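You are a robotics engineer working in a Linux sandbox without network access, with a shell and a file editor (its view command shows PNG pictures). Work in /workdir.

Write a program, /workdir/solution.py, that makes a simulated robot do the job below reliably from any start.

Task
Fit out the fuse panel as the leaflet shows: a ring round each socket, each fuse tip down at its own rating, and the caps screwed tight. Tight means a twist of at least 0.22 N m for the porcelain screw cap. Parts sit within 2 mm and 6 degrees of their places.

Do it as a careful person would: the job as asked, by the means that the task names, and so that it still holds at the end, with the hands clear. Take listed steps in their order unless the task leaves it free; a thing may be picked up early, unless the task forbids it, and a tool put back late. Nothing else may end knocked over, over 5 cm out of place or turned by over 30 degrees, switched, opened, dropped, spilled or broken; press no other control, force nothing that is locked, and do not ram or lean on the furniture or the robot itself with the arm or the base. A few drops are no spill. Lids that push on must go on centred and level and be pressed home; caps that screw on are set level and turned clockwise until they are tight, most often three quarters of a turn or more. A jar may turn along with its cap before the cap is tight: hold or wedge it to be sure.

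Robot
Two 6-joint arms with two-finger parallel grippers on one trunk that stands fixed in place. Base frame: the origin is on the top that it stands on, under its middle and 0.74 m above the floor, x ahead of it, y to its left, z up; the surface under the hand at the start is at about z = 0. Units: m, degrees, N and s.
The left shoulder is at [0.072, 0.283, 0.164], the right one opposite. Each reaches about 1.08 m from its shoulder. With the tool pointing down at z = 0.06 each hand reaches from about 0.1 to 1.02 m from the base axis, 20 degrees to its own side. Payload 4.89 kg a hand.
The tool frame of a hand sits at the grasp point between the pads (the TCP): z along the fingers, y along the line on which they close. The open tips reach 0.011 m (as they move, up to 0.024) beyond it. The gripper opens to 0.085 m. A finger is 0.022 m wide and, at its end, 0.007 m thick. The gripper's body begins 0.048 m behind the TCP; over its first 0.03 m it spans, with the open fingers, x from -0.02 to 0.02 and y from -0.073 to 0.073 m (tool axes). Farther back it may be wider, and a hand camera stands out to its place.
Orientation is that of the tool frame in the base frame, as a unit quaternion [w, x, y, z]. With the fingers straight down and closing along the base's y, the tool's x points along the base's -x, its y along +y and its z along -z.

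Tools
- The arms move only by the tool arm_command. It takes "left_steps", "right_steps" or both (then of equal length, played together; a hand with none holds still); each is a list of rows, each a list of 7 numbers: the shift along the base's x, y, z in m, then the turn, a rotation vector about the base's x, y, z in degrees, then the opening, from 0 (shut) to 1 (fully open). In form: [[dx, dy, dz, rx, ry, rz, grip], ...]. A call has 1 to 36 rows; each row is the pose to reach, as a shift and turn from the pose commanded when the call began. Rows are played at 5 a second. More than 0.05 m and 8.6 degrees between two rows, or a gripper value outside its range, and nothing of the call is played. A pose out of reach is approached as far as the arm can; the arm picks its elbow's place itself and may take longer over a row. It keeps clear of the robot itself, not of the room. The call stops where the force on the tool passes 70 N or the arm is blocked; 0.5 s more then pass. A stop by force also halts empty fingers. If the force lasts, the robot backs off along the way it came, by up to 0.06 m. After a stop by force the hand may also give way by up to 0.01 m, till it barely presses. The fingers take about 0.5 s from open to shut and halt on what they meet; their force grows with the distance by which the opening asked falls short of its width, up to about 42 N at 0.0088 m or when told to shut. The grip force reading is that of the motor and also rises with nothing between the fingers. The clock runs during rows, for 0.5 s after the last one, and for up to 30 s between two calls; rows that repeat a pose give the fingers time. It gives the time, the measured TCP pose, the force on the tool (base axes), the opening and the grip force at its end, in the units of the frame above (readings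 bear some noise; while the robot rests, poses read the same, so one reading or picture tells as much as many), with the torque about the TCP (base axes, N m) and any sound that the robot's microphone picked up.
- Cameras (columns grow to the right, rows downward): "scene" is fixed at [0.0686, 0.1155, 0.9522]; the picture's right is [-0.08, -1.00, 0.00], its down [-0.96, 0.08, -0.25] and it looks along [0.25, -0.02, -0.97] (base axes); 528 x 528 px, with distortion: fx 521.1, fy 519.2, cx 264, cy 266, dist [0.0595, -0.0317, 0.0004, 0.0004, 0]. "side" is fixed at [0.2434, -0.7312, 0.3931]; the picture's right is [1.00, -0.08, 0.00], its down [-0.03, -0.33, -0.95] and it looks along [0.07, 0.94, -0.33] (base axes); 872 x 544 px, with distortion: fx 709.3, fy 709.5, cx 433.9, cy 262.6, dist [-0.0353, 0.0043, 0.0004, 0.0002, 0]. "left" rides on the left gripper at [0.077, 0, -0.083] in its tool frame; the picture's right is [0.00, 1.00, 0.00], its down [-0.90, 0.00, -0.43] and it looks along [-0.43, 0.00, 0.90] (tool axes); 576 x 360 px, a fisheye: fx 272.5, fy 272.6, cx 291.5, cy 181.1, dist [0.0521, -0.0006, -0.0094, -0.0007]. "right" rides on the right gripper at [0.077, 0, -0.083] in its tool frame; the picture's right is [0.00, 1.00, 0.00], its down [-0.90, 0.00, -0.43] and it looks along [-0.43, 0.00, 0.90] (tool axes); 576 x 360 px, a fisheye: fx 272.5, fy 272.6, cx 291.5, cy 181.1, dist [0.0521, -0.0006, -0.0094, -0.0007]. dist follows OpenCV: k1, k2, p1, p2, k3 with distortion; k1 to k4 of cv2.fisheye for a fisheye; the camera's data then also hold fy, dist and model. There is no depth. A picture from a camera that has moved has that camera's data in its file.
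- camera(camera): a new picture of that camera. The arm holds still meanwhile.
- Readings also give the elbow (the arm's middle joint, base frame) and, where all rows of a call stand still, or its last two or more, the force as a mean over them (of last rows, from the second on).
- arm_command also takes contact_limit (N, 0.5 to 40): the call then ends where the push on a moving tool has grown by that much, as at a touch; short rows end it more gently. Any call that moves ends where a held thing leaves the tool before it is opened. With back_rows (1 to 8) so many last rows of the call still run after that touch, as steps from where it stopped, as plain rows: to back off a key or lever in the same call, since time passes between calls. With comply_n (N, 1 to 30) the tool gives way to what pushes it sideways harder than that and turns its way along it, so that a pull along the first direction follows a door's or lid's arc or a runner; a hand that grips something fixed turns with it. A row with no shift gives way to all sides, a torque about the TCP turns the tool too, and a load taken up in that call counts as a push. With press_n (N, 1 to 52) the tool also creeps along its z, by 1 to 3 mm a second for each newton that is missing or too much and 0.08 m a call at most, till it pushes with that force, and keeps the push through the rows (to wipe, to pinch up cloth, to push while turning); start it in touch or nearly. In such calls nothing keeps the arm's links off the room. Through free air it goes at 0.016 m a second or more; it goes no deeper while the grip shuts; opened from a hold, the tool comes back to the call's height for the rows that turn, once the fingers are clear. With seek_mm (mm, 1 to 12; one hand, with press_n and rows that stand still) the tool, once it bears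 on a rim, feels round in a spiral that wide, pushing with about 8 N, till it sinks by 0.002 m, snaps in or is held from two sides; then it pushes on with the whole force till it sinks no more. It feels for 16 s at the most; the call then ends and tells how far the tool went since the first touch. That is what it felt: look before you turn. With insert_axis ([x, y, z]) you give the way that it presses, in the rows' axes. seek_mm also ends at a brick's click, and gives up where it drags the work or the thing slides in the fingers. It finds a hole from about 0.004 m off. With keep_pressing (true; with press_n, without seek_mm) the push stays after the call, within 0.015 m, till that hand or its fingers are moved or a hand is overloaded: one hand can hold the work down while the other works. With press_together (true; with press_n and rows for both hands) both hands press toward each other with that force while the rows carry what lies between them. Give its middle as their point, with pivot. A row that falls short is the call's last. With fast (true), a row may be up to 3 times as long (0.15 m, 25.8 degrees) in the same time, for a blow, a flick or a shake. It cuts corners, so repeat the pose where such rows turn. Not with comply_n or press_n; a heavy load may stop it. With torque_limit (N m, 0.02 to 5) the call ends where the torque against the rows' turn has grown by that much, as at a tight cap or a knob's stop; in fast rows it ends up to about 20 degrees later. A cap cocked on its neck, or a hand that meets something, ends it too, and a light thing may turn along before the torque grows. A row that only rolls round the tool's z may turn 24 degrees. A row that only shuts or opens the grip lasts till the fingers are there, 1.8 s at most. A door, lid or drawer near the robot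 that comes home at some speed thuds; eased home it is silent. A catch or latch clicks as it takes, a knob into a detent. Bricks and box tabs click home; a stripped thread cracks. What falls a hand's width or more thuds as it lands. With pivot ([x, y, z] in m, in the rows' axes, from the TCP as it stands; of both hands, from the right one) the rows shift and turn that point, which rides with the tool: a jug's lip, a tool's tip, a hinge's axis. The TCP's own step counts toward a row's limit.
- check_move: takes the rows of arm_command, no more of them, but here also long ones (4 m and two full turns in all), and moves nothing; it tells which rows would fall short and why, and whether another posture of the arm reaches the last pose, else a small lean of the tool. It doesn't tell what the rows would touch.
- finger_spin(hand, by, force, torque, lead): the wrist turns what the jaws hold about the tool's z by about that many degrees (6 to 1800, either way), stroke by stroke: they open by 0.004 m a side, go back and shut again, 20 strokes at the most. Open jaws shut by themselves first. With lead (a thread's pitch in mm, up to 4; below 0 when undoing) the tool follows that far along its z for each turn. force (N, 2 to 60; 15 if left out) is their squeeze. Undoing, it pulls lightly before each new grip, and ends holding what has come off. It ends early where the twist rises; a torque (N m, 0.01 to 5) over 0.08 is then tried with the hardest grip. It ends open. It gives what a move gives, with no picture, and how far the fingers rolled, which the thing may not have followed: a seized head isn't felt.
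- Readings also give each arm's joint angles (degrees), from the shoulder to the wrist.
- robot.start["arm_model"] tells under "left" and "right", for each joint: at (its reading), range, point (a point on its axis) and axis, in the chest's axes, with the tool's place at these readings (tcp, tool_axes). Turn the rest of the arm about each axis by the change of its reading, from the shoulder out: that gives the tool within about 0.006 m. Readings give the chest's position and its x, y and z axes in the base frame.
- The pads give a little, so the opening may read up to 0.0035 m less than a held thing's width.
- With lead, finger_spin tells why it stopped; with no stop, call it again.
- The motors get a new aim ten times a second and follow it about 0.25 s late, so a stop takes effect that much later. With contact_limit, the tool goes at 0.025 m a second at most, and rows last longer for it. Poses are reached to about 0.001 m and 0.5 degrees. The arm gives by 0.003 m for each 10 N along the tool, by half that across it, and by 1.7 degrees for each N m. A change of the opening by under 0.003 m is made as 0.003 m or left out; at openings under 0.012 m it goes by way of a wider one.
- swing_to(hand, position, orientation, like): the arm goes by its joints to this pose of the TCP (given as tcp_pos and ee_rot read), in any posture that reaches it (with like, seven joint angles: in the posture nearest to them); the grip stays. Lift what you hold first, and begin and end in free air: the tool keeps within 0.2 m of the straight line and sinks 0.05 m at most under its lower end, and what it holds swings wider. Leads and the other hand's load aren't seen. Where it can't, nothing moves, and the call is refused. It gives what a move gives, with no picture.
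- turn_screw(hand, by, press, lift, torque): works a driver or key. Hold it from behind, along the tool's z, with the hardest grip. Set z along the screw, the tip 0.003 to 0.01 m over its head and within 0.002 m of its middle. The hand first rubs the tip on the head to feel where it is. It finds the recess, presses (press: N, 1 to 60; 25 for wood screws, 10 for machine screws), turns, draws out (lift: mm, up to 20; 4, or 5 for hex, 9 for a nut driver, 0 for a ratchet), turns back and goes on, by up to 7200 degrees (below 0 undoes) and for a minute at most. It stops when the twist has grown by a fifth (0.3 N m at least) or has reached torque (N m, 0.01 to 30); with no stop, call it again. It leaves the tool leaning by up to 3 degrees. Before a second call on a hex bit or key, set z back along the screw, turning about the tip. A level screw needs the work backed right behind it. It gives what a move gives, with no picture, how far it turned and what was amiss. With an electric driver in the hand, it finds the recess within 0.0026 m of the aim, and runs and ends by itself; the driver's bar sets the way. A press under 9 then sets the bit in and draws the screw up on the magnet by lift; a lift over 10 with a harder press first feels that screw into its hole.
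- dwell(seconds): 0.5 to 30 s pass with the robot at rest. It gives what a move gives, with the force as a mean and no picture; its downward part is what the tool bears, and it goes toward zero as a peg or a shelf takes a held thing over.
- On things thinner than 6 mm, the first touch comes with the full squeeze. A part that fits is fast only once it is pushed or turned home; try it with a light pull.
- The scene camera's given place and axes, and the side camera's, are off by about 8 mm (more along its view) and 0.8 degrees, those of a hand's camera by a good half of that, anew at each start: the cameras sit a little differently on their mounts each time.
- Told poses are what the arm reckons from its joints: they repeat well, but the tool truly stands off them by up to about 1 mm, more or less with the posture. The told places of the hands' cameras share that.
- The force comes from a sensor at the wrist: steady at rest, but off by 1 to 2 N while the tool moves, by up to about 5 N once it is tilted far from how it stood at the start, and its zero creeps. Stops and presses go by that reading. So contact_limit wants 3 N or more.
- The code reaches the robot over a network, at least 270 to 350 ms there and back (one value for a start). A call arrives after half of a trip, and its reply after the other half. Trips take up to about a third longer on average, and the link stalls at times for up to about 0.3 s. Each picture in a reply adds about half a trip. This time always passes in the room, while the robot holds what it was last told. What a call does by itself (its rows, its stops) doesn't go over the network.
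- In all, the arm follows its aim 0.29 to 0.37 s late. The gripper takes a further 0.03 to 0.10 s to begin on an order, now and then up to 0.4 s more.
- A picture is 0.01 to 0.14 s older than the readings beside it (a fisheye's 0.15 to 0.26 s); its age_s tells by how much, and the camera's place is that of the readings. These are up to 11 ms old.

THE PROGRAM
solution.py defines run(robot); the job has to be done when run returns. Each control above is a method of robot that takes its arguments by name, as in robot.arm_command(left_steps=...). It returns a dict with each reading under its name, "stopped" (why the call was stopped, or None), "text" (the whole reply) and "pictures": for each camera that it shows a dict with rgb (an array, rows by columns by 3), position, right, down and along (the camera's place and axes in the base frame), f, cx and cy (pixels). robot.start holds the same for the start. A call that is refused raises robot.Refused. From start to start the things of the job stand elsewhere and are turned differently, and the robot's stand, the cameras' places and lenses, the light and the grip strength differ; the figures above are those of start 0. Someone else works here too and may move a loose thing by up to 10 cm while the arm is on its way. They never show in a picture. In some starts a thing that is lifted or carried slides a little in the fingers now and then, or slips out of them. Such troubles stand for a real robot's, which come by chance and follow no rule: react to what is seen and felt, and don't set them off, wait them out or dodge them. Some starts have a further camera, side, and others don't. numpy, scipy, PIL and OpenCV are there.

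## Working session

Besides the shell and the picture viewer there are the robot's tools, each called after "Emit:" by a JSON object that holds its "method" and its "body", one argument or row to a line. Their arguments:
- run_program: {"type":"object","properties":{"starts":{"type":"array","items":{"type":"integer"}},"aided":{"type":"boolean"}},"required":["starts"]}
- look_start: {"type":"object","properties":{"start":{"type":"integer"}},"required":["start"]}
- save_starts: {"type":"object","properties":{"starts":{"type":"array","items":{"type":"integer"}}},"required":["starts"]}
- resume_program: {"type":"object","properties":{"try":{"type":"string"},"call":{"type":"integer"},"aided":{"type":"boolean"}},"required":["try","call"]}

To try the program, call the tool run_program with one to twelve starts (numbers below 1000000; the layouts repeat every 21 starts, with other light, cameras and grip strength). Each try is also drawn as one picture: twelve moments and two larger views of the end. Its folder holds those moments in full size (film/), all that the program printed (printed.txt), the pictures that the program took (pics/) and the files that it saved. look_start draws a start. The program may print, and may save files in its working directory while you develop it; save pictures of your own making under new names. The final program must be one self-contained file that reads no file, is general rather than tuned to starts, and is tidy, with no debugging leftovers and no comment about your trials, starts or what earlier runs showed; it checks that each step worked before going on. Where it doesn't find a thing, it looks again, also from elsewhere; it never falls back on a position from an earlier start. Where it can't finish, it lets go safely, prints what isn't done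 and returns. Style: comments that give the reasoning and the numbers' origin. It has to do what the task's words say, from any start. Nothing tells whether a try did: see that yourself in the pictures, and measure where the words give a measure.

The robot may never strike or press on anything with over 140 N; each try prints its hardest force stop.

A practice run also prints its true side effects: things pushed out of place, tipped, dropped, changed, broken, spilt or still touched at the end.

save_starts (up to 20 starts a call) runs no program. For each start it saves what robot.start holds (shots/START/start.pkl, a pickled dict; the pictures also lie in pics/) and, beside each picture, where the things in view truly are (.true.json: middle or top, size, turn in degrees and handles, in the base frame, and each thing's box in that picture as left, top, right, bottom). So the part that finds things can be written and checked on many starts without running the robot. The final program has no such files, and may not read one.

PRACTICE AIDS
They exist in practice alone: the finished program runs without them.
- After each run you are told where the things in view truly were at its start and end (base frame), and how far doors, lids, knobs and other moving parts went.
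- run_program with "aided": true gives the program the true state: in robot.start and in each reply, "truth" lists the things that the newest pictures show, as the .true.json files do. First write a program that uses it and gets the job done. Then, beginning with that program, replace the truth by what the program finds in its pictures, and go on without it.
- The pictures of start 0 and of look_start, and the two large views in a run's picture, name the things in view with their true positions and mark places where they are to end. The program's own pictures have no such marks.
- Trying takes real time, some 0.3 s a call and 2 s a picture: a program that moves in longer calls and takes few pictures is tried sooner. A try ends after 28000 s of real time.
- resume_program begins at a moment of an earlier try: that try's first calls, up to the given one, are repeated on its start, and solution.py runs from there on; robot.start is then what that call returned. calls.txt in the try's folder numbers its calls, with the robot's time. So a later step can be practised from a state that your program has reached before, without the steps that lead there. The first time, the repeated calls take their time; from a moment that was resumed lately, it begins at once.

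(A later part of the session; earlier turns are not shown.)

```bash
cd /workdir; mkdir -p dev view; python3 - <<'E'
import pickle, json, numpy as np, cv2
ims=[]
for s in range(40):
    d=pickle.load(open(f'shots/{s}/start.pkl','rb'))
    t=json.load(open(f'shots/{s}/pics/000_scene.true.json'))
    p=d['pictures']['scene']
    print(s, list(d['pictures']), p['rgb'].shape, p['position'], round(p['f']), d['left_tcp_pos'], d['right_tcp_pos'], d['chest position'])
    if s<21:
      for th in t['things']:
        if 'box of' in th['name']: continue
        print('    ',th['name'],th['centre'],th['size'],th['yaw'],th['tilt'])
    im=p['rgb'].copy(); im=cv2.resize(im,(528,528))
    cv2.putText(im,str(s),(5,25),0,1,(255,255,0),2)
    ims.append(im)
for k in range(0,24,6):
    cv2.imwrite(f'view/sheet{k//6}.png',np.vstack([np.hstack(ims[k:k+3]),np.hstack(ims[k+3:k+6])])[...,::-1])
E
```

```text
0 ['scene', 'right', 'left', 'side'] (528, 528, 3) [0.0686 0.1155 0.9522] 521 [0.4599, 0.3215, 0.294] [0.5571, -0.0687, 0.2631] [-0.0, -0.0001, 0.164]
     fuse panel [0.285, -0.012, 0.027] [0.25, 0.12, 0.054] 132.0 0
     porcelain ring [0.145, 0.229, 0.01] [0.048, 0.048, 0.02] 35.0 0
     ten amp fuse [0.311, 0.194, 0.029] [0.021, 0.021, 0.05] -90.0 0
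     porcelain ring [0.311, 0.266, 0.014] [0.048, 0.048, 0.02] -90.0 0
     twenty amp fuse [0.381, 0.194, 0.029] [0.021, 0.021, 0.05] -90.0 0
     porcelain ring [0.381, 0.266, 0.014] [0.048, 0.048, 0.02] -90.0 0
     twenty-five amp fuse [0.241, 0.194, 0.029] [0.021, 0.021, 0.05] -90.0 0
     porcelain screw cap [0.236, -0.218, 0.025] [0.035, 0.035, 0.042] 85.0 0
     porcelain screw cap [0.306, -0.223, 0.025] [0.035, 0.035, 0.042] 85.0 0
     porcelain screw cap [0.376, -0.229, 0.025] [0.035, 0.035, 0.042] 85.0 0
     fuse panel leaflet [0.557, -0.009, 0.133] [0.42, 0.193, 0.265] -92.0 0
1 ['scene', 'right', 'left', 'side'] (528, 528, 3) [ 0.0442 -0.0742  1.0243] 525 [0.6164, 0.3893, 0.259] [0.5487, -0.115, 0.3416] [0.0001, 0.0002, 0.164]
     fuse panel [0.267, 0.0, 0.027] [0.25, 0.12, 0.054] 32.0 0
     porcelain ring [0.145, 0.273, 0.01] [0.048, 0.048, 0.02] 24.0 0
     ten amp fuse [0.311, 0.194, 0.029] [0.021, 0.021, 0.05] -90.0 0
     porcelain ring [0.311, 0.266, 0.014] [0.048, 0.048, 0.02] -90.0 0
     twenty amp fuse [0.381, 0.194, 0.029] [0.021, 0.021, 0.05] -90.0 0
     porcelain ring [0.381, 0.266, 0.014] [0.048, 0.048, 0.02] -90.0 0
     twenty-five amp fuse [0.241, 0.194, 0.029] [0.021, 0.021, 0.05] -90.0 0
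     porcelain screw cap [0.237, -0.215, 0.025] [0.035, 0.035, 0.042] 88.0 0
     porcelain screw cap [0.307, -0.218, 0.025] [0.035, 0.035, 0.042] 88.0 0
     porcelain screw cap [0.377, -0.221, 0.025] [0.035, 0.035, 0.042] 88.0 0
2 ['scene', 'right', 'left', 'side'] (528, 528, 3) [0.0432 0.0899 1.0351] 504 [0.6044, 0.3291, 0.3372] [0.5465, -0.1266, 0.3492] [-0.0, -0.0, 0.1638]
     fuse panel [0.293, -0.026, 0.027] [0.25, 0.12, 0.054] -108.0 0
     porcelain ring [0.148, 0.255, 0.01] [0.048, 0.048, 0.02] -37.0 0
     ten amp fuse [0.311, 0.194, 0.029] [0.021, 0.021, 0.05] -90.0 0
     porcelain ring [0.311, 0.266, 0.014] [0.048, 0.048, 0.02] -90.0 0
     twenty amp fuse [0.381, 0.194, 0.029] [0.021, 0.021, 0.05] -90.0 0
     porcelain ring [0.381, 0.266, 0.014] [0.048, 0.048, 0.02] -90.0 0
     twenty-five amp fuse [0.241, 0.194, 0.029] [0.021, 0.021, 0.05] -90.0 0
     porcelain screw cap [0.241, -0.23, 0.025] [0.035, 0.035, 0.042] 90.0 0
     porcelain screw cap [0.311, -0.23, 0.025] [0.035, 0.035, 0.042] 90.0 0
     porcelain screw cap [0.381, -0.23, 0.025] [0.035, 0.035, 0.042] 90.0 0
3 ['scene', 'right', 'left', 'side'] (528, 528, 3) [ 0.2022 -0.0741  0.9638] 472 [0.4722, 0.3032, 0.2613] [0.5598, -0.0312, 0.306] [-0.0001, -0.0001, 0.1639]
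     fuse panel [0.284, 0.045, 0.027] [0.25, 0.12, 0.054] 176.0 0
     porcelain ring [0.185, 0.329, 0.01] [0.048, 0.048, 0.02] 17.0 0
     ten amp fuse [0.311, 0.194, 0.029] [0.021, 0.021, 0.05] -90.0 0
     porcelain ring [0.311, 0.266, 0.014] [0.048, 0.048, 0.02] -90.0 0
     twenty amp fuse [0.381, 0.194, 0.029] [0.021, 0.021, 0.05] -90.0 0
     porcelain ring [0.381, 0.266, 0.014] [0.048, 0.048, 0.02] -90.0 0
     twenty-five amp fuse [0.241, 0.194, 0.029] [0.021, 0.021, 0.05] -90.0 0
     porcelain screw cap [0.245, -0.181, 0.025] [0.035, 0.035, 0.042] 83.0 0
     porcelain screw cap [0.315, -0.189, 0.025] [0.035, 0.035, 0.042] 83.0 0
     porcelain screw cap [0.384, -0.197, 0.025] [0.035, 0.035, 0.042] 83.0 0
     fuse panel leaflet [0.552, 0.009, 0.133] [0.42, 0.193, 0.265] -93.0 0
4 ['scene', 'right', 'left', 'side'] (528, 528, 3) [ 0.1379 -0.0106  1.0785] 524 [0.5906, 0.4264, 0.2901] [0.5441, -0.1368, 0.2562] [0.0, -0.0001, 0.1639]
     fuse panel [0.283, 0.025, 0.027] [0.25, 0.12, 0.054] -161.0 0
     porcelain ring [0.241, 0.266, 0.014] [0.048, 0.048, 0.02] -90.0 0
     ten amp fuse [0.311, 0.194, 0.029] [0.021, 0.021, 0.05] -90.0 0
     porcelain ring [0.311, 0.266, 0.014] [0.048, 0.048, 0.02] -90.0 0
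     twenty amp fuse [0.381, 0.194, 0.029] [0.021, 0.021, 0.05] -90.0 0
     porcelain ring [0.381, 0.266, 0.014] [0.048, 0.048, 0.02] -90.0 0
     twenty-five amp fuse [0.241, 0.194, 0.029] [0.021, 0.021, 0.05] -90.0 0
     porcelain screw cap [0.24, -0.241, 0.025] [0.035, 0.035, 0.042] 101.0 0
     porcelain screw cap [0.308, -0.227, 0.025] [0.035, 0.035, 0.042] 101.0 0
     porcelain screw cap [0.377, -0.214, 0.025] [0.035, 0.035, 0.042] 101.0 0
     fuse panel leaflet [0.562, 0.008, 0.133] [0.42, 0.193, 0.265] -92.0 0
5 ['scene', 'right', 'left', 'side'] (528, 528, 3) [0.0596 0.0447 1.0202] 546 [0.5973, 0.3231, 0.2571] [0.5455, -0.132, 0.2585] [-0.0002, 0.0, 0.1641]
     fuse panel [0.272, -0.028, 0.027] [0.25, 0.12, 0.054] -149.0 0
     porcelain ring [0.172, 0.264, 0.01] [0.048, 0.048, 0.02] 15.0 0
     ten amp fuse [0.311, 0.194, 0.029] [0.021, 0.021, 0.05] -90.0 0
     porcelain ring [0.311, 0.266, 0.014] [0.048, 0.048, 0.02] -90.0 0
     twenty amp fuse [0.381, 0.194, 0.029] [0.021, 0.021, 0.05] -90.0 0
     porcelain ring [0.381, 0.266, 0.014] [0.048, 0.048, 0.02] -90.0 0
     twenty-five amp fuse [0.241, 0.194, 0.029] [0.021, 0.021, 0.05] -90.0 0
     porcelain screw cap [0.229, -0.24, 0.025] [0.035, 0.035, 0.042] 94.0 0
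     porcelain screw cap [0.299, -0.235, 0.025] [0.035, 0.035, 0.042] 94.0 0
     porcelain screw cap [0.369, -0.23, 0.025] [0.035, 0.035, 0.042] 94.0 0
     fuse panel leaflet [0.563, -0.033, 0.133] [0.42, 0.193, 0.265] -90.0 0
6 ['scene', 'right', 'left', 'side'] (528, 528, 3) [0.0308 0.0358 1.0868] 535 [0.6129, 0.4802, 0.3173] [0.5313, -0.1792, 0.294] [-0.0, -0.0001, 0.1639]
     fuse panel [0.28, -0.02, 0.027] [0.25, 0.12, 0.054] 35.0 0
     porcelain ring [0.152, 0.24, 0.01] [0.048, 0.048, 0.02] -82.0 0
     ten amp fuse [0.311, 0.194, 0.029] [0.021, 0.021, 0.05] -90.0 0
     porcelain ring [0.311, 0.266, 0.014] [0.048, 0.048, 0.02] -90.0 0
     twenty amp fuse [0.381, 0.194, 0.029] [0.021, 0.021, 0.05] -90.0 0
     porcelain ring [0.381, 0.266, 0.014] [0.048, 0.048, 0.02] -90.0 0
     twenty-five amp fuse [0.241, 0.194, 0.029] [0.021, 0.021, 0.05] -90.0 0
     porcelain screw cap [0.228, -0.246, 0.025] [0.035, 0.035, 0.042] 98.0 0
     porcelain screw cap [0.297, -0.236, 0.025] [0.035, 0.035, 0.042] 98.0 0
     porcelain screw cap [0.366, -0.227, 0.025] [0.035, 0.035, 0.042] 98.0 0
7 ['scene', 'right', 'left', 'side'] (528, 528, 3) [0.0275 0.037  1.0678] 516 [0.5524, 0.5144, 0.3099] [0.5474, -0.124, 0.3305] [-0.0, 0.0001, 0.1639]
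     fuse panel [0.292, 0.041, 0.027] [0.25, 0.12, 0.054] -14.0 0
     porcelain ring [0.145, 0.259, 0.01] [0.048, 0.048, 0.02] 93.0 0
     ten amp fuse [0.311, 0.194, 0.029] [0.021, 0.021, 0.05] -90.0 0
     porcelain ring [0.311, 0.266, 0.014] [0.048, 0.048, 0.02] -90.0 0
     twenty amp fuse [0.381, 0.194, 0.029] [0.021, 0.021, 0.05] -90.0 0
     porcelain ring [0.381, 0.266, 0.014] [0.048, 0.048, 0.02] -90.0 0
     twenty-five amp fuse [0.241, 0.194, 0.029] [0.021, 0.021, 0.05] -90.0 0
     porcelain screw cap [0.228, -0.206, 0.025] [0.035, 0.035, 0.042] 98.0 0
     porcelain screw cap [0.297, -0.197, 0.025] [0.035, 0.035, 0.042] 98.0 0
     porcelain screw cap [0.366, -0.188, 0.025] [0.035, 0.035, 0.042] 98.0 0
8 ['scene', 'right', 'left', 'side'] (528, 528, 3) [ 2.1240e-01 -1.0000e-03  1.0482e+00] 425 [0.4979, 0.3854, 0.3272] [0.5586, -0.0495, 0.2974] [0.0001, -0.0002, 0.164]
     fuse panel [0.209, -0.006, 0.027] [0.25, 0.12, 0.054] 23.0 0
     porcelain ring [0.253, 0.345, 0.01] [0.048, 0.048, 0.02] -179.0 0
     ten amp fuse [0.311, 0.194, 0.029] [0.021, 0.021, 0.05] -90.0 0
     porcelain ring [0.311, 0.266, 0.014] [0.048, 0.048, 0.02] -90.0 0
     twenty amp fuse [0.381, 0.194, 0.029] [0.021, 0.021, 0.05] -90.0 0
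     porcelain ring [0.381, 0.266, 0.014] [0.048, 0.048, 0.02] -90.0 0
     twenty-five amp fuse [0.241, 0.194, 0.029] [0.021, 0.021, 0.05] -90.0 0
     porcelain screw cap [0.236, -0.208, 0.025] [0.035, 0.035, 0.042] 87.0 0
     porcelain screw cap [0.306, -0.212, 0.025] [0.035, 0.035, 0.042] 87.0 0
     porcelain screw cap [0.376, -0.216, 0.025] [0.035, 0.035, 0.042] 87.0 0
     fuse panel leaflet [0.554, -0.108, 0.133] [0.42, 0.193, 0.265] -88.0 0
9 ['scene', 'right', 'left', 'side'] (528, 528, 3) [-0.0148 -0.0478  0.9902] 500 [0.613, 0.3063, 0.3452] [0.5959, -0.1895, 0.3123] [0.0, -0.0, 0.164]
     fuse panel [0.267, -0.06, 0.027] [0.25, 0.12, 0.054] 13.0 0
     porcelain ring [0.257, 0.343, 0.01] [0.048, 0.048, 0.02] -108.0 0
     ten amp fuse [0.311, 0.194, 0.029] [0.021, 0.021, 0.05] -90.0 0
     porcelain ring [0.311, 0.266, 0.014] [0.048, 0.048, 0.02] -90.0 0
     twenty amp fuse [0.381, 0.194, 0.029] [0.021, 0.021, 0.05] -90.0 0
     porcelain ring [0.381, 0.266, 0.014] [0.048, 0.048, 0.02] -90.0 0
     twenty-five amp fuse [0.241, 0.194, 0.029] [0.021, 0.021, 0.05] -90.0 0
     porcelain screw cap [0.235, -0.245, 0.025] [0.035, 0.035, 0.042] 93.0 0
     porcelain screw cap [0.305, -0.241, 0.025] [0.035, 0.035, 0.042] 93.0 0
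     porcelain screw cap [0.375, -0.238, 0.025] [0.035, 0.035, 0.042] 93.0 0
10 ['scene', 'right', 'left', 'side'] (528, 528, 3) [ 0.2473 -0.0673  1.0444] 511 [0.5405, 0.3684, 0.2938] [0.5426, -0.1434, 0.2761] [0.0, -0.0001, 0.1639]
     fuse panel [0.294, -0.026, 0.027] [0.25, 0.12, 0.054] 142.0 0
     porcelain ring [0.153, 0.325, 0.01] [0.048, 0.048, 0.02] -73.0 0
     ten amp fuse [0.311, 0.194, 0.029] [0.021, 0.021, 0.05] -90.0 0
     porcelain ring [0.311, 0.266, 0.014] [0.048, 0.048, 0.02] -90.0 0
     twenty amp fuse [0.381, 0.194, 0.029] [0.021, 0.021, 0.05] -90.0 0
     porcelain ring [0.381, 0.266, 0.014] [0.048, 0.048, 0.02] -90.0 0
     twenty-five amp fuse [0.241, 0.194, 0.029] [0.021, 0.021, 0.05] -90.0 0
     porcelain screw cap [0.233, -0.232, 0.025] [0.035, 0.035, 0.042] 95.0 0
     porcelain screw cap [0.303, -0.226, 0.025] [0.035, 0.035, 0.042] 95.0 0
     porcelain screw cap [0.373, -0.22, 0.025] [0.035, 0.035, 0.042] 95.0 0
     fuse panel leaflet [0.555, -0.02, 0.133] [0.42, 0.193, 0.265] -91.0 0
11 ['scene', 'right', 'left', 'side'] (528, 528, 3) [-0.0173  0.018   0.9851] 564 [0.5772, 0.3154, 0.2762] [0.5706, -0.1849, 0.2639] [-0.0002, 0.0, 0.1639]
     fuse panel [0.273, -0.028, 0.027] [0.25, 0.12, 0.054] 30.0 0
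     porcelain ring [0.153, 0.224, 0.01] [0.048, 0.048, 0.02] -3.0 0
     ten amp fuse [0.311, 0.194, 0.029] [0.021, 0.021, 0.05] -90.0 0
     porcelain ring [0.311, 0.266, 0.014] [0.048, 0.048, 0.02] -90.0 0
     twenty amp fuse [0.381, 0.194, 0.029] [0.021, 0.021, 0.05] -90.0 0
     porcelain ring [0.381, 0.266, 0.014] [0.048, 0.048, 0.02] -90.0 0
     twenty-five amp fuse [0.241, 0.194, 0.029] [0.021, 0.021, 0.05] -90.0 0
     porcelain screw cap [0.241, -0.221, 0.025] [0.035, 0.035, 0.042] 89.0 0
     porcelain screw cap [0.311, -0.222, 0.025] [0.035, 0.035, 0.042] 89.0 0
     porcelain screw cap [0.381, -0.223, 0.025] [0.035, 0.035, 0.042] 89.0 0
     fuse panel leaflet [0.547, -0.087, 0.133] [0.42, 0.193, 0.265] -87.0 0
12 ['scene', 'right', 'left', 'side'] (528, 528, 3) [-0.0199  0.1078  0.8985] 533 [0.4834, 0.2849, 0.2694] [0.5535, -0.092, 0.2523] [-0.0001, 0.0001, 0.1639]
     fuse panel [0.265, 0.003, 0.027] [0.25, 0.12, 0.054] 3.0 0
     porcelain ring [0.148, 0.246, 0.01] [0.048, 0.048, 0.02] 136.0 0
     ten amp fuse [0.311, 0.194, 0.029] [0.021, 0.021, 0.05] -90.0 0
     porcelain ring [0.311, 0.266, 0.014] [0.048, 0.048, 0.02] -90.0 0
     twenty amp fuse [0.381, 0.194, 0.029] [0.021, 0.021, 0.05] -90.0 0
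     porcelain ring [0.381, 0.266, 0.014] [0.048, 0.048, 0.02] -90.0 0
     twenty-five amp fuse [0.241, 0.194, 0.029] [0.021, 0.021, 0.05] -90.0 0
     porcelain screw cap [0.24, -0.187, 0.025] [0.035, 0.035, 0.042] 92.0 0
     porcelain screw cap [0.31, -0.184, 0.025] [0.035, 0.035, 0.042] 92.0 0
     porcelain screw cap [0.38, -0.181, 0.025] [0.035, 0.035, 0.042] 92.0 0
     fuse panel leaflet [0.569, 0.026, 0.133] [0.42, 0.193, 0.265] -90.0 0
13 ['scene', 'right', 'left', 'side'] (528, 528, 3) [ 0.0306 -0.093   1.0007] 581 [0.5435, 0.3756, 0.2505] [0.5412, -0.148, 0.2565] [0.0001, 0.0, 0.1639]
     fuse panel [0.294, -0.027, 0.027] [0.25, 0.12, 0.054] -1.0 0
     porcelain ring [0.158, 0.234, 0.01] [0.048, 0.048, 0.02] -177.0 0
     ten amp fuse [0.311, 0.194, 0.029] [0.021, 0.021, 0.05] -90.0 0
     porcelain ring [0.311, 0.266, 0.014] [0.048, 0.048, 0.02] -90.0 0
     twenty amp fuse [0.381, 0.194, 0.029] [0.021, 0.021, 0.05] -90.0 0
     porcelain ring [0.381, 0.266, 0.014] [0.048, 0.048, 0.02] -90.0 0
     twenty-five amp fuse [0.241, 0.194, 0.029] [0.021, 0.021, 0.05] -90.0 0
     porcelain screw cap [0.23, -0.227, 0.025] [0.035, 0.035, 0.042] 109.0 0
     porcelain screw cap [0.296, -0.205, 0.025] [0.035, 0.035, 0.042] 109.0 0
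     porcelain screw cap [0.363, -0.182, 0.025] [0.035, 0.035, 0.042] 109.0 0
     fuse panel leaflet [0.552, -0.018, 0.133] [0.42, 0.193, 0.265] -89.0 0
14 ['scene', 'right', 'left', 'side'] (528, 528, 3) [ 0.1129 -0.077   0.9849] 519 [0.5441, 0.2988, 0.2668] [0.5437, -0.1353, 0.2863] [0.0001, 0.0001, 0.1641]
     fuse panel [0.277, -0.026, 0.027] [0.25, 0.12, 0.054] -93.0 0
     porcelain ring [0.149, 0.236, 0.01] [0.048, 0.048, 0.02] -140.0 0
     ten amp fuse [0.311, 0.194, 0.029] [0.021, 0.021, 0.05] -90.0 0
     porcelain ring [0.311, 0.266, 0.014] [0.048, 0.048, 0.02] -90.0 0
     twenty amp fuse [0.381, 0.194, 0.029] [0.021, 0.021, 0.05] -90.0 0
     porcelain ring [0.381, 0.266, 0.014] [0.048, 0.048, 0.02] -90.0 0
     twenty-five amp fuse [0.241, 0.194, 0.029] [0.021, 0.021, 0.05] -90.0 0
     porcelain screw cap [0.232, -0.227, 0.025] [0.035, 0.035, 0.042] 87.0 0
     porcelain screw cap [0.302, -0.231, 0.025] [0.035, 0.035, 0.042] 87.0 0
     porcelain screw cap [0.372, -0.234, 0.025] [0.035, 0.035, 0.042] 87.0 0
     fuse panel leaflet [0.555, -0.018, 0.133] [0.42, 0.193, 0.265] -90.0 0
15 ['scene', 'right', 'left', 'side'] (528, 528, 3) [ 0.2487 -0.1187  0.9667] 510 [0.4954, 0.2634, 0.2918] [0.5506, -0.1079, 0.2914] [-0.0001, 0.0002, 0.164]
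     fuse panel [0.28, -0.069, 0.027] [0.25, 0.12, 0.054] 11.0 0
     porcelain ring [0.145, 0.212, 0.01] [0.048, 0.048, 0.02] 120.0 0
     ten amp fuse [0.311, 0.194, 0.029] [0.021, 0.021, 0.05] -90.0 0
     porcelain ring [0.311, 0.266, 0.014] [0.048, 0.048, 0.02] -90.0 0
     twenty amp fuse [0.381, 0.194, 0.029] [0.021, 0.021, 0.05] -90.0 0
     porcelain ring [0.381, 0.266, 0.014] [0.048, 0.048, 0.02] -90.0 0
     twenty-five amp fuse [0.241, 0.194, 0.029] [0.021, 0.021, 0.05] -90.0 0
     porcelain screw cap [0.244, -0.244, 0.025] [0.035, 0.035, 0.042] 90.0 0
     porcelain screw cap [0.314, -0.244, 0.025] [0.035, 0.035, 0.042] 90.0 0
     porcelain screw cap [0.384, -0.244, 0.025] [0.035, 0.035, 0.042] 90.0 0
     fuse panel leaflet [0.563, -0.017, 0.133] [0.42, 0.193, 0.265] -91.0 0
16 ['scene', 'right', 'left', 'side'] (528, 528, 3) [ 0.072  -0.1283  1.0036] 524 [0.6078, 0.4033, 0.2857] [0.5495, -0.1159, 0.348] [0.0, 0.0001, 0.164]
     fuse panel [0.28, 0.042, 0.027] [0.25, 0.12, 0.054] -168.0 0
     porcelain ring [0.226, 0.33, 0.01] [0.048, 0.048, 0.02] 92.0 0
     ten amp fuse [0.311, 0.194, 0.029] [0.021, 0.021, 0.05] -90.0 0
     porcelain ring [0.311, 0.266, 0.014] [0.048, 0.048, 0.02] -90.0 0
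     twenty amp fuse [0.381, 0.194, 0.029] [0.021, 0.021, 0.05] -90.0 0
     porcelain ring [0.381, 0.266, 0.014] [0.048, 0.048, 0.02] -90.0 0
     twenty-five amp fuse [0.241, 0.194, 0.029] [0.021, 0.021, 0.05] -90.0 0
     porcelain screw cap [0.226, -0.174, 0.025] [0.035, 0.035, 0.042] 91.0 0
     porcelain screw cap [0.296, -0.172, 0.025] [0.035, 0.035, 0.042] 91.0 0
     porcelain screw cap [0.366, -0.17, 0.025] [0.035, 0.035, 0.042] 91.0 0
17 ['scene', 'right', 'left', 'side'] (528, 528, 3) [-0.0971  0.0142  0.832 ] 246 [0.5056, 0.3617, 0.2507] [0.6003, -0.1601, 0.2729] [0.0, 0.0, 0.164]
     fuse panel [0.293, -0.014, 0.027] [0.25, 0.12, 0.054] -138.0 0
     porcelain ring [0.159, 0.214, 0.01] [0.048, 0.048, 0.02] -23.0 0
     ten amp fuse [0.311, 0.194, 0.029] [0.021, 0.021, 0.05] -90.0 0
     porcelain ring [0.311, 0.266, 0.014] [0.048, 0.048, 0.02] -90.0 0
     twenty amp fuse [0.381, 0.194, 0.029] [0.021, 0.021, 0.05] -90.0 0
     porcelain ring [0.381, 0.266, 0.014] [0.048, 0.048, 0.02] -90.0 0
     twenty-five amp fuse [0.241, 0.194, 0.029] [0.021, 0.021, 0.05] -90.0 0
     porcelain screw cap [0.231, -0.242, 0.025] [0.035, 0.035, 0.042] 92.0 0
     porcelain screw cap [0.301, -0.24, 0.025] [0.035, 0.035, 0.042] 92.0 0
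     porcelain screw cap [0.371, -0.237, 0.025] [0.035, 0.035, 0.042] 92.0 0
     fuse panel leaflet [0.558, -0.005, 0.133] [0.42, 0.193, 0.265] -86.0 0
18 ['scene', 'right', 'left', 'side'] (528, 528, 3) [0.0485 0.097  1.0329] 554 [0.54, 0.364, 0.3395] [0.5491, -0.1145, 0.3165] [-0.0001, -0.0001, 0.164]
     fuse panel [0.293, -0.014, 0.027] [0.25, 0.12, 0.054] -115.0 0
     porcelain ring [0.216, 0.34, 0.01] [0.048, 0.048, 0.02] 43.0 0
     ten amp fuse [0.311, 0.194, 0.029] [0.021, 0.021, 0.05] -90.0 0
     porcelain ring [0.311, 0.266, 0.014] [0.048, 0.048, 0.02] -90.0 0
     twenty amp fuse [0.381, 0.194, 0.029] [0.021, 0.021, 0.05] -90.0 0
     porcelain ring [0.381, 0.266, 0.014] [0.048, 0.048, 0.02] -90.0 0
     twenty-five amp fuse [0.241, 0.194, 0.029] [0.021, 0.021, 0.05] -90.0 0
     porcelain screw cap [0.237, -0.227, 0.025] [0.035, 0.035, 0.042] 85.0 0
     porcelain screw cap [0.307, -0.233, 0.025] [0.035, 0.035, 0.042] 85.0 0
     porcelain screw cap [0.377, -0.239, 0.025] [0.035, 0.035, 0.042] 85.0 0
     fuse panel leaflet [0.566, 0.015, 0.133] [0.42, 0.193, 0.265] -91.0 0
19 ['scene', 'right', 'left', 'side'] (528, 528, 3) [0.0773 0.1786 0.9793] 648 [0.46, 0.3969, 0.2633] [0.5574, -0.063, 0.2476] [0.0002, 0.0002, 0.1639]
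     fuse panel [0.263, 0.026, 0.027] [0.25, 0.12, 0.054] 20.0 0
     porcelain ring [0.172, 0.213, 0.01] [0.048, 0.048, 0.02] -136.0 0
     ten amp fuse [0.311, 0.194, 0.029] [0.021, 0.021, 0.05] -90.0 0
     porcelain ring [0.311, 0.266, 0.014] [0.048, 0.048, 0.02] -90.0 0
     twenty amp fuse [0.381, 0.194, 0.029] [0.021, 0.021, 0.05] -90.0 0
     porcelain ring [0.381, 0.266, 0.014] [0.048, 0.048, 0.02] -90.0 0
     twenty-five amp fuse [0.241, 0.194, 0.029] [0.021, 0.021, 0.05] -90.0 0
     porcelain screw cap [0.242, -0.18, 0.025] [0.035, 0.035, 0.042] 68.0 0
     porcelain screw cap [0.307, -0.206, 0.025] [0.035, 0.035, 0.042] 68.0 0
     porcelain screw cap [0.372, -0.232, 0.025] [0.035, 0.035, 0.042] 68.0 0
     fuse panel leaflet [0.556, -0.096, 0.133] [0.42, 0.193, 0.265] -93.0 0
20 ['scene', 'right', 'left', 'side'] (528, 528, 3) [-0.0424  0.0272  0.9699] 590 [0.5153, 0.3335, 0.327] [0.5543, -0.0861, 0.3214] [0.0, 0.0, 0.1639]
     fuse panel [0.278, -0.024, 0.027] [0.25, 0.12, 0.054] 42.0 0
     porcelain ring [0.147, 0.319, 0.01] [0.048, 0.048, 0.02] 108.0 0
     ten amp fuse [0.311, 0.194, 0.029] [0.021, 0.021, 0.05] -90.0 0
     porcelain ring [0.311, 0.266, 0.014] [0.048, 0.048, 0.02] -90.0 0
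     twenty amp fuse [0.381, 0.194, 0.029] [0.021, 0.021, 0.05] -90.0 0
     porcelain ring [0.381, 0.266, 0.014] [0.048, 0.048, 0.02] -90.0 0
     twenty-five amp fuse [0.241, 0.194, 0.029] [0.021, 0.021, 0.05] -90.0 0
     porcelain screw cap [0.227, -0.246, 0.025] [0.035, 0.035, 0.042] 89.0 0
     porcelain screw cap [0.297, -0.248, 0.025] [0.035, 0.035, 0.042] 89.0 0
     porcelain screw cap [0.367, -0.249, 0.025] [0.035, 0.035, 0.042] 89.0 0
     fuse panel leaflet [0.557, -0.032, 0.133] [0.42, 0.193, 0.265] -91.0 0
21 ['scene', 'right', 'left', 'side'] (528, 528, 3) [0.0202 0.0986 1.065 ] 529 [0.5935, 0.429, 0.3439] [0.5531, -0.0921, 0.2486] [-0.0, -0.0, 0.1639]
22 ['scene', 'right', 'left', 'side'] (528, 528, 3) [0.4472 0.1179 0.997 ] 646 [0.52, 0.3397, 0.2814] [0.5575, -0.0595, 0.3033] [0.0, 0.0001, 0.164]
23 ['scene', 'right', 'left', 'side'] (528, 528, 3) [-0.0412  0.0106  1.0226] 572 [0.5734, 0.4011, 0.3301] [0.541, -0.1494, 0.3328] [-0.0, -0.0, 0.164]
24 ['scene', 'right', 'left', 'side'] (528, 528, 3) [0.0187 0.0425 0.9848] 544 [0.4741, 0.4175, 0.3156] [0.5465, -0.1273, 0.3533] [0.0, 0.0001, 0.1639]
25 ['scene', 'right', 'left', 'side'] (528, 528, 3) [0.1953 0.0866 1.127 ] 428 [0.6118, 0.5237, 0.2562] [0.5485, -0.1178, 0.3401] [-0.0001, 0.0001, 0.164]
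26 ['scene', 'right', 'left', 'side'] (528, 528, 3) [-0.0904 -0.0041  0.8365] 246 [0.6088, 0.3944, 0.2829] [0.5491, -0.1157, 0.2625] [-0.0001, -0.0002, 0.1641]
27 ['scene', 'right', 'left', 'side'] (528, 528, 3) [-0.0669 -0.0079  0.9759] 590 [0.53, 0.2856, 0.3472] [0.5327, -0.1759, 0.2598] [0.0001, 0.0001, 0.1639]
28 ['scene', 'right', 'left', 'side'] (528, 528, 3) [ 0.0727 -0.0187  0.9726] 588 [0.459, 0.3768, 0.3138] [0.5539, -0.0893, 0.3175] [0.0001, -0.0001, 0.1641]
29 ['scene', 'right', 'left', 'side'] (528, 528, 3) [ 0.0088 -0.0095  1.074 ] 478 [0.6177, 0.4693, 0.2664] [0.5727, -0.1572, 0.2456] [0.0, -0.0, 0.1639]
30 ['scene', 'right', 'left', 'side'] (528, 528, 3) [-0.0014 -0.0401  0.9429] 532 [0.5766, 0.2738, 0.2643] [0.5498, -0.1104, 0.2613] [-0.0001, 0.0001, 0.1641]
31 ['scene', 'right', 'left', 'side'] (528, 528, 3) [ 0.0202 -0.0788  1.0303] 535 [0.6209, 0.4026, 0.2836] [0.5544, -0.084, 0.3017] [-0.0001, -0.0, 0.1641]
32 ['scene', 'right', 'left', 'side'] (528, 528, 3) [-0.0139 -0.0657  0.9224] 558 [0.4904, 0.2724, 0.2891] [0.5495, -0.1131, 0.2913] [0.0, -0.0001, 0.1642]
33 ['scene', 'right', 'left', 'side'] (528, 528, 3) [-0.0224  0.0627  1.0004] 560 [0.5904, 0.3952, 0.2971] [0.602, -0.1282, 0.2878] [0.0001, -0.0001, 0.164]
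34 ['scene', 'right', 'left', 'side'] (528, 528, 3) [-0.0398  0.0416  0.991 ] 586 [0.5642, 0.3395, 0.2932] [0.5377, -0.1596, 0.3317] [-0.0, -0.0001, 0.1642]
35 ['scene', 'right', 'left', 'side'] (528, 528, 3) [-0.1262  0.0959  1.2776] 706 [0.4906, 0.2727, 0.3527] [0.5523, -0.1001, 0.3398] [0.0002, 0.0, 0.1641]
36 ['scene', 'right', 'left', 'side'] (528, 528, 3) [ 0.0716 -0.0904  0.9716] 496 [0.4836, 0.2847, 0.3182] [0.5311, -0.1812, 0.2866] [0.0001, -0.0001, 0.1641]
37 ['scene', 'right', 'left', 'side'] (528, 528, 3) [0.0609 0.0111 0.9907] 558 [0.4882, 0.4498, 0.2605] [0.5488, -0.1175, 0.3112] [0.0001, -0.0001, 0.1639]
38 ['scene', 'right', 'left', 'side'] (528, 528, 3) [ 0.1239 -0.101   1.0492] 514 [0.6034, 0.3463, 0.3212] [0.5316, -0.1776, 0.3505] [-0.0, 0.0001, 0.1639]
39 ['scene', 'right', 'left', 'side'] (528, 528, 3) [-0.0041  0.0501  0.9455] 542 [0.4626, 0.3178, 0.315] [0.5843, -0.1047, 0.3] [-0.0, 0.0001, 0.1641]
```

View /workdir/view/sheet0.png

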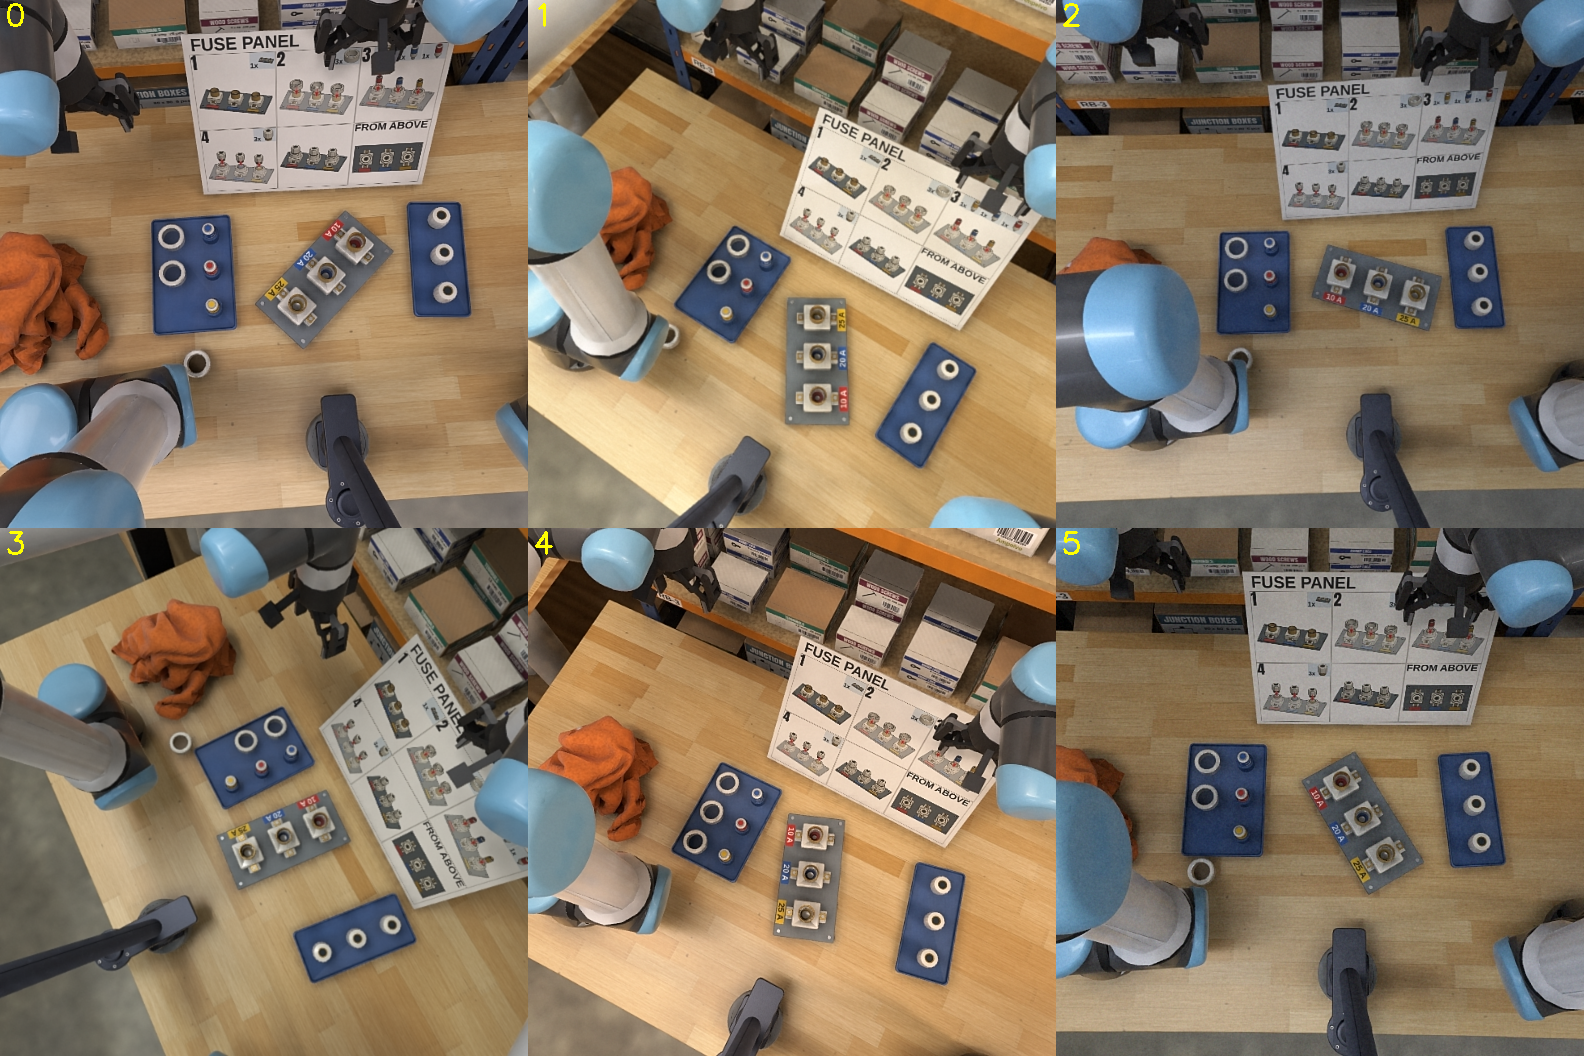

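View /workdir/view/sheet2.png

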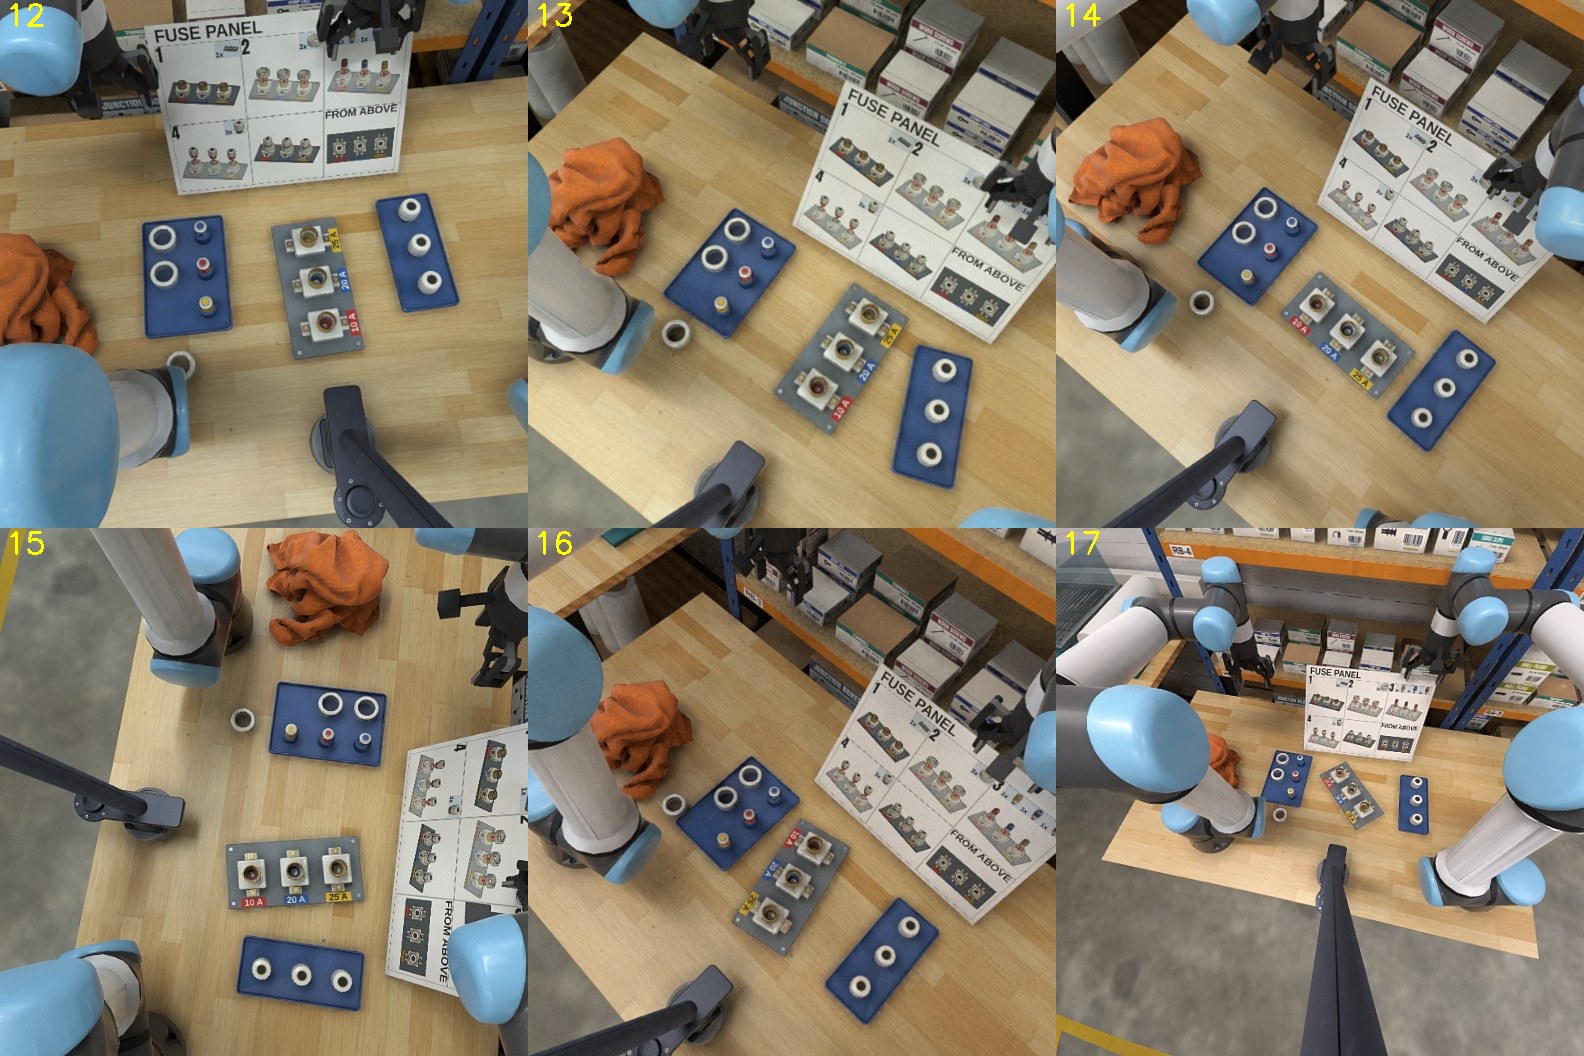

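View /workdir/shots/0/pics/000_side.png

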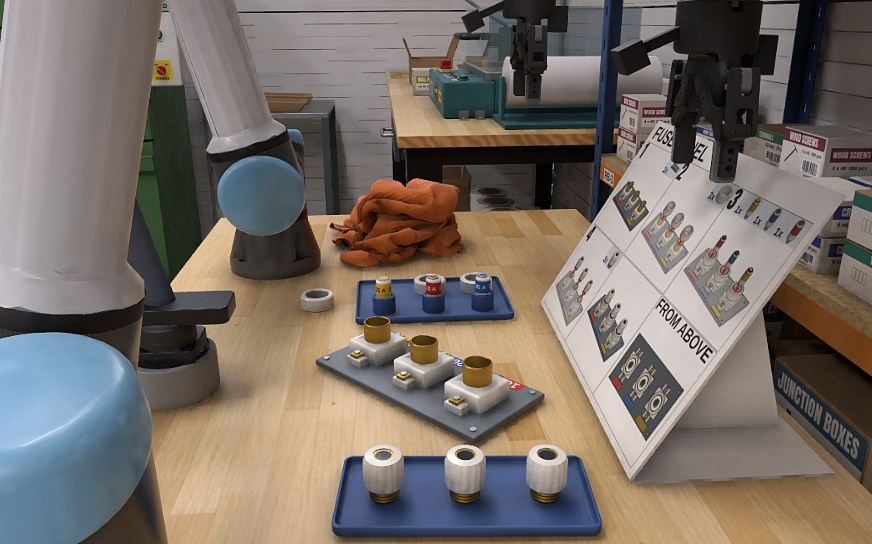

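```bash
cd /workdir; python3 - <<'E'
import cv2, numpy as np
a=cv2.imread('shots/0/pics/000_right.png')
cv2.imwrite('view/a.png',cv2.resize(a[::-1,::-1],None,fx=2.5,fy=2.5,interpolation=cv2.INTER_CUBIC))
a=cv2.imread('shots/0/pics/000_side.png')
cv2.imwrite('view/b.png',cv2.resize(a[260:544,290:620],None,fx=3.5,fy=3.5,interpolation=cv2.INTER_CUBIC))
E
```

```text
(no output)
```

View /workdir/view/a.png

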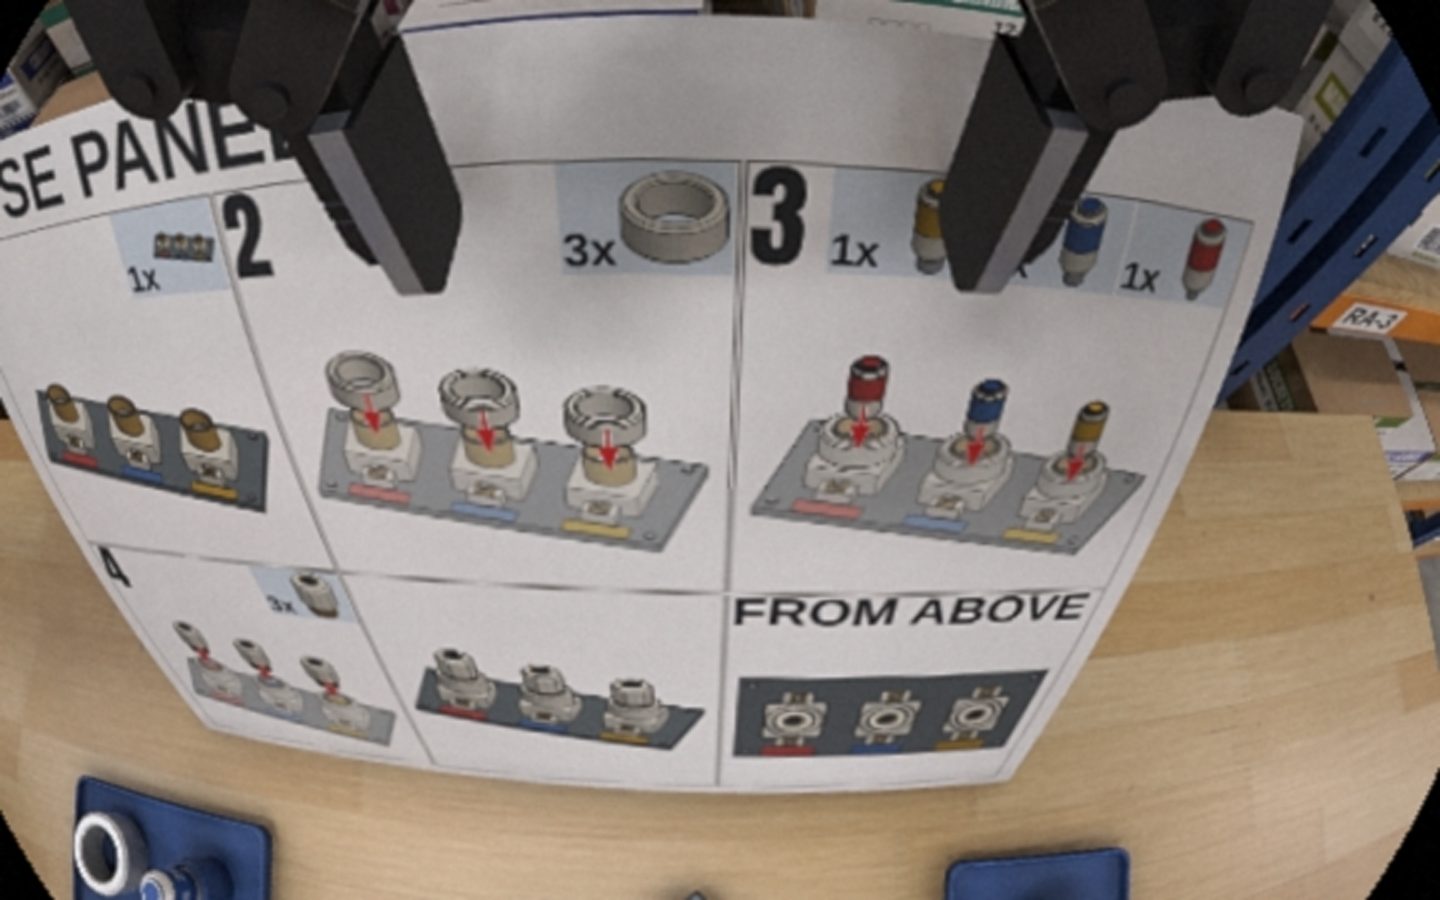

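View /workdir/view/b.png

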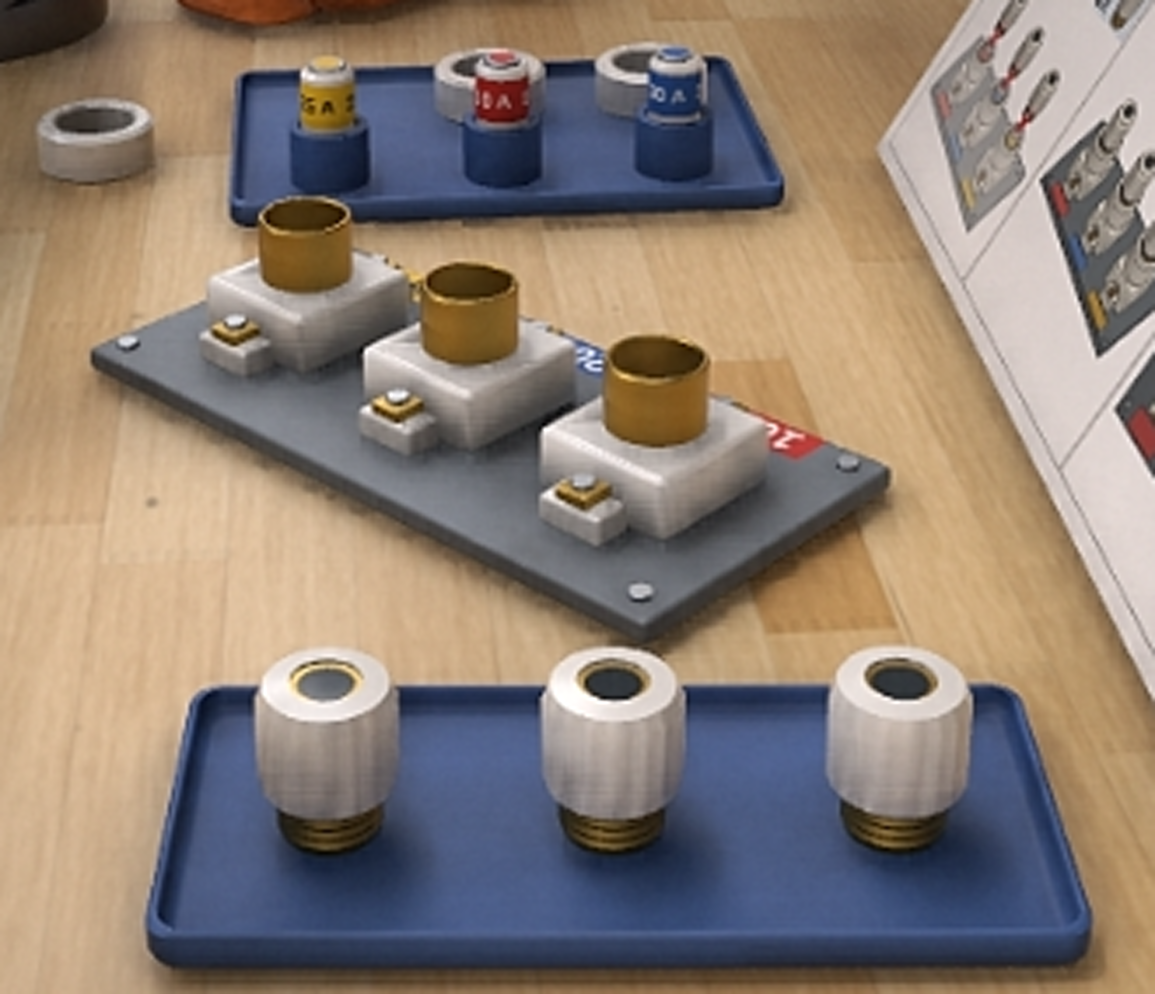

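Emit:
{"method": "look_start", "body": {
  "start": 4
}}

```text
time: 0.0
left_tcp_pos: [0.5906, 0.4264, 0.2901]
left_ee_rot: [0.0, 0.0, 1.0, 0.0]
left_ft_force: [0.0, 0.0, 0.0]
left_moment: [0.0, 0.0, 0.0]
left_finger_gap: 0.0852
left_finger_force: 0.0
left_joint angles: [-15.3, 3.5, 0.0, 94.8, 98.3, 90.0, -15.3]
left_elbow: [0.087, 0.4201, 0.588]
right_tcp_pos: [0.5441, -0.1368, 0.2562]
right_ee_rot: [0.0, 0.0, 1.0, 0.0]
right_ft_force: [0.0, 0.0, 0.0]
right_moment: [0.0, 0.0, 0.0]
right_finger_gap: 0.0852
right_finger_force: 0.1
right_joint angles: [16.5, 8.4, 0.0, 94.3, 102.7, 90.0, 16.5]
right_elbow: [0.117, -0.3961, 0.5842]
chest position: [0.0, -0.0001, 0.1639]
chest axes: [[1.0, 0.0, 0.0], [0.0, 1.0, 0.0], [0.0, 0.0, 1.0]]
pictures: runs/003_start4/pics/000_scene.png, runs/003_start4/pics/000_right.png, runs/003_start4/pics/000_left.png, runs/003_start4/pics/000_side.png
```

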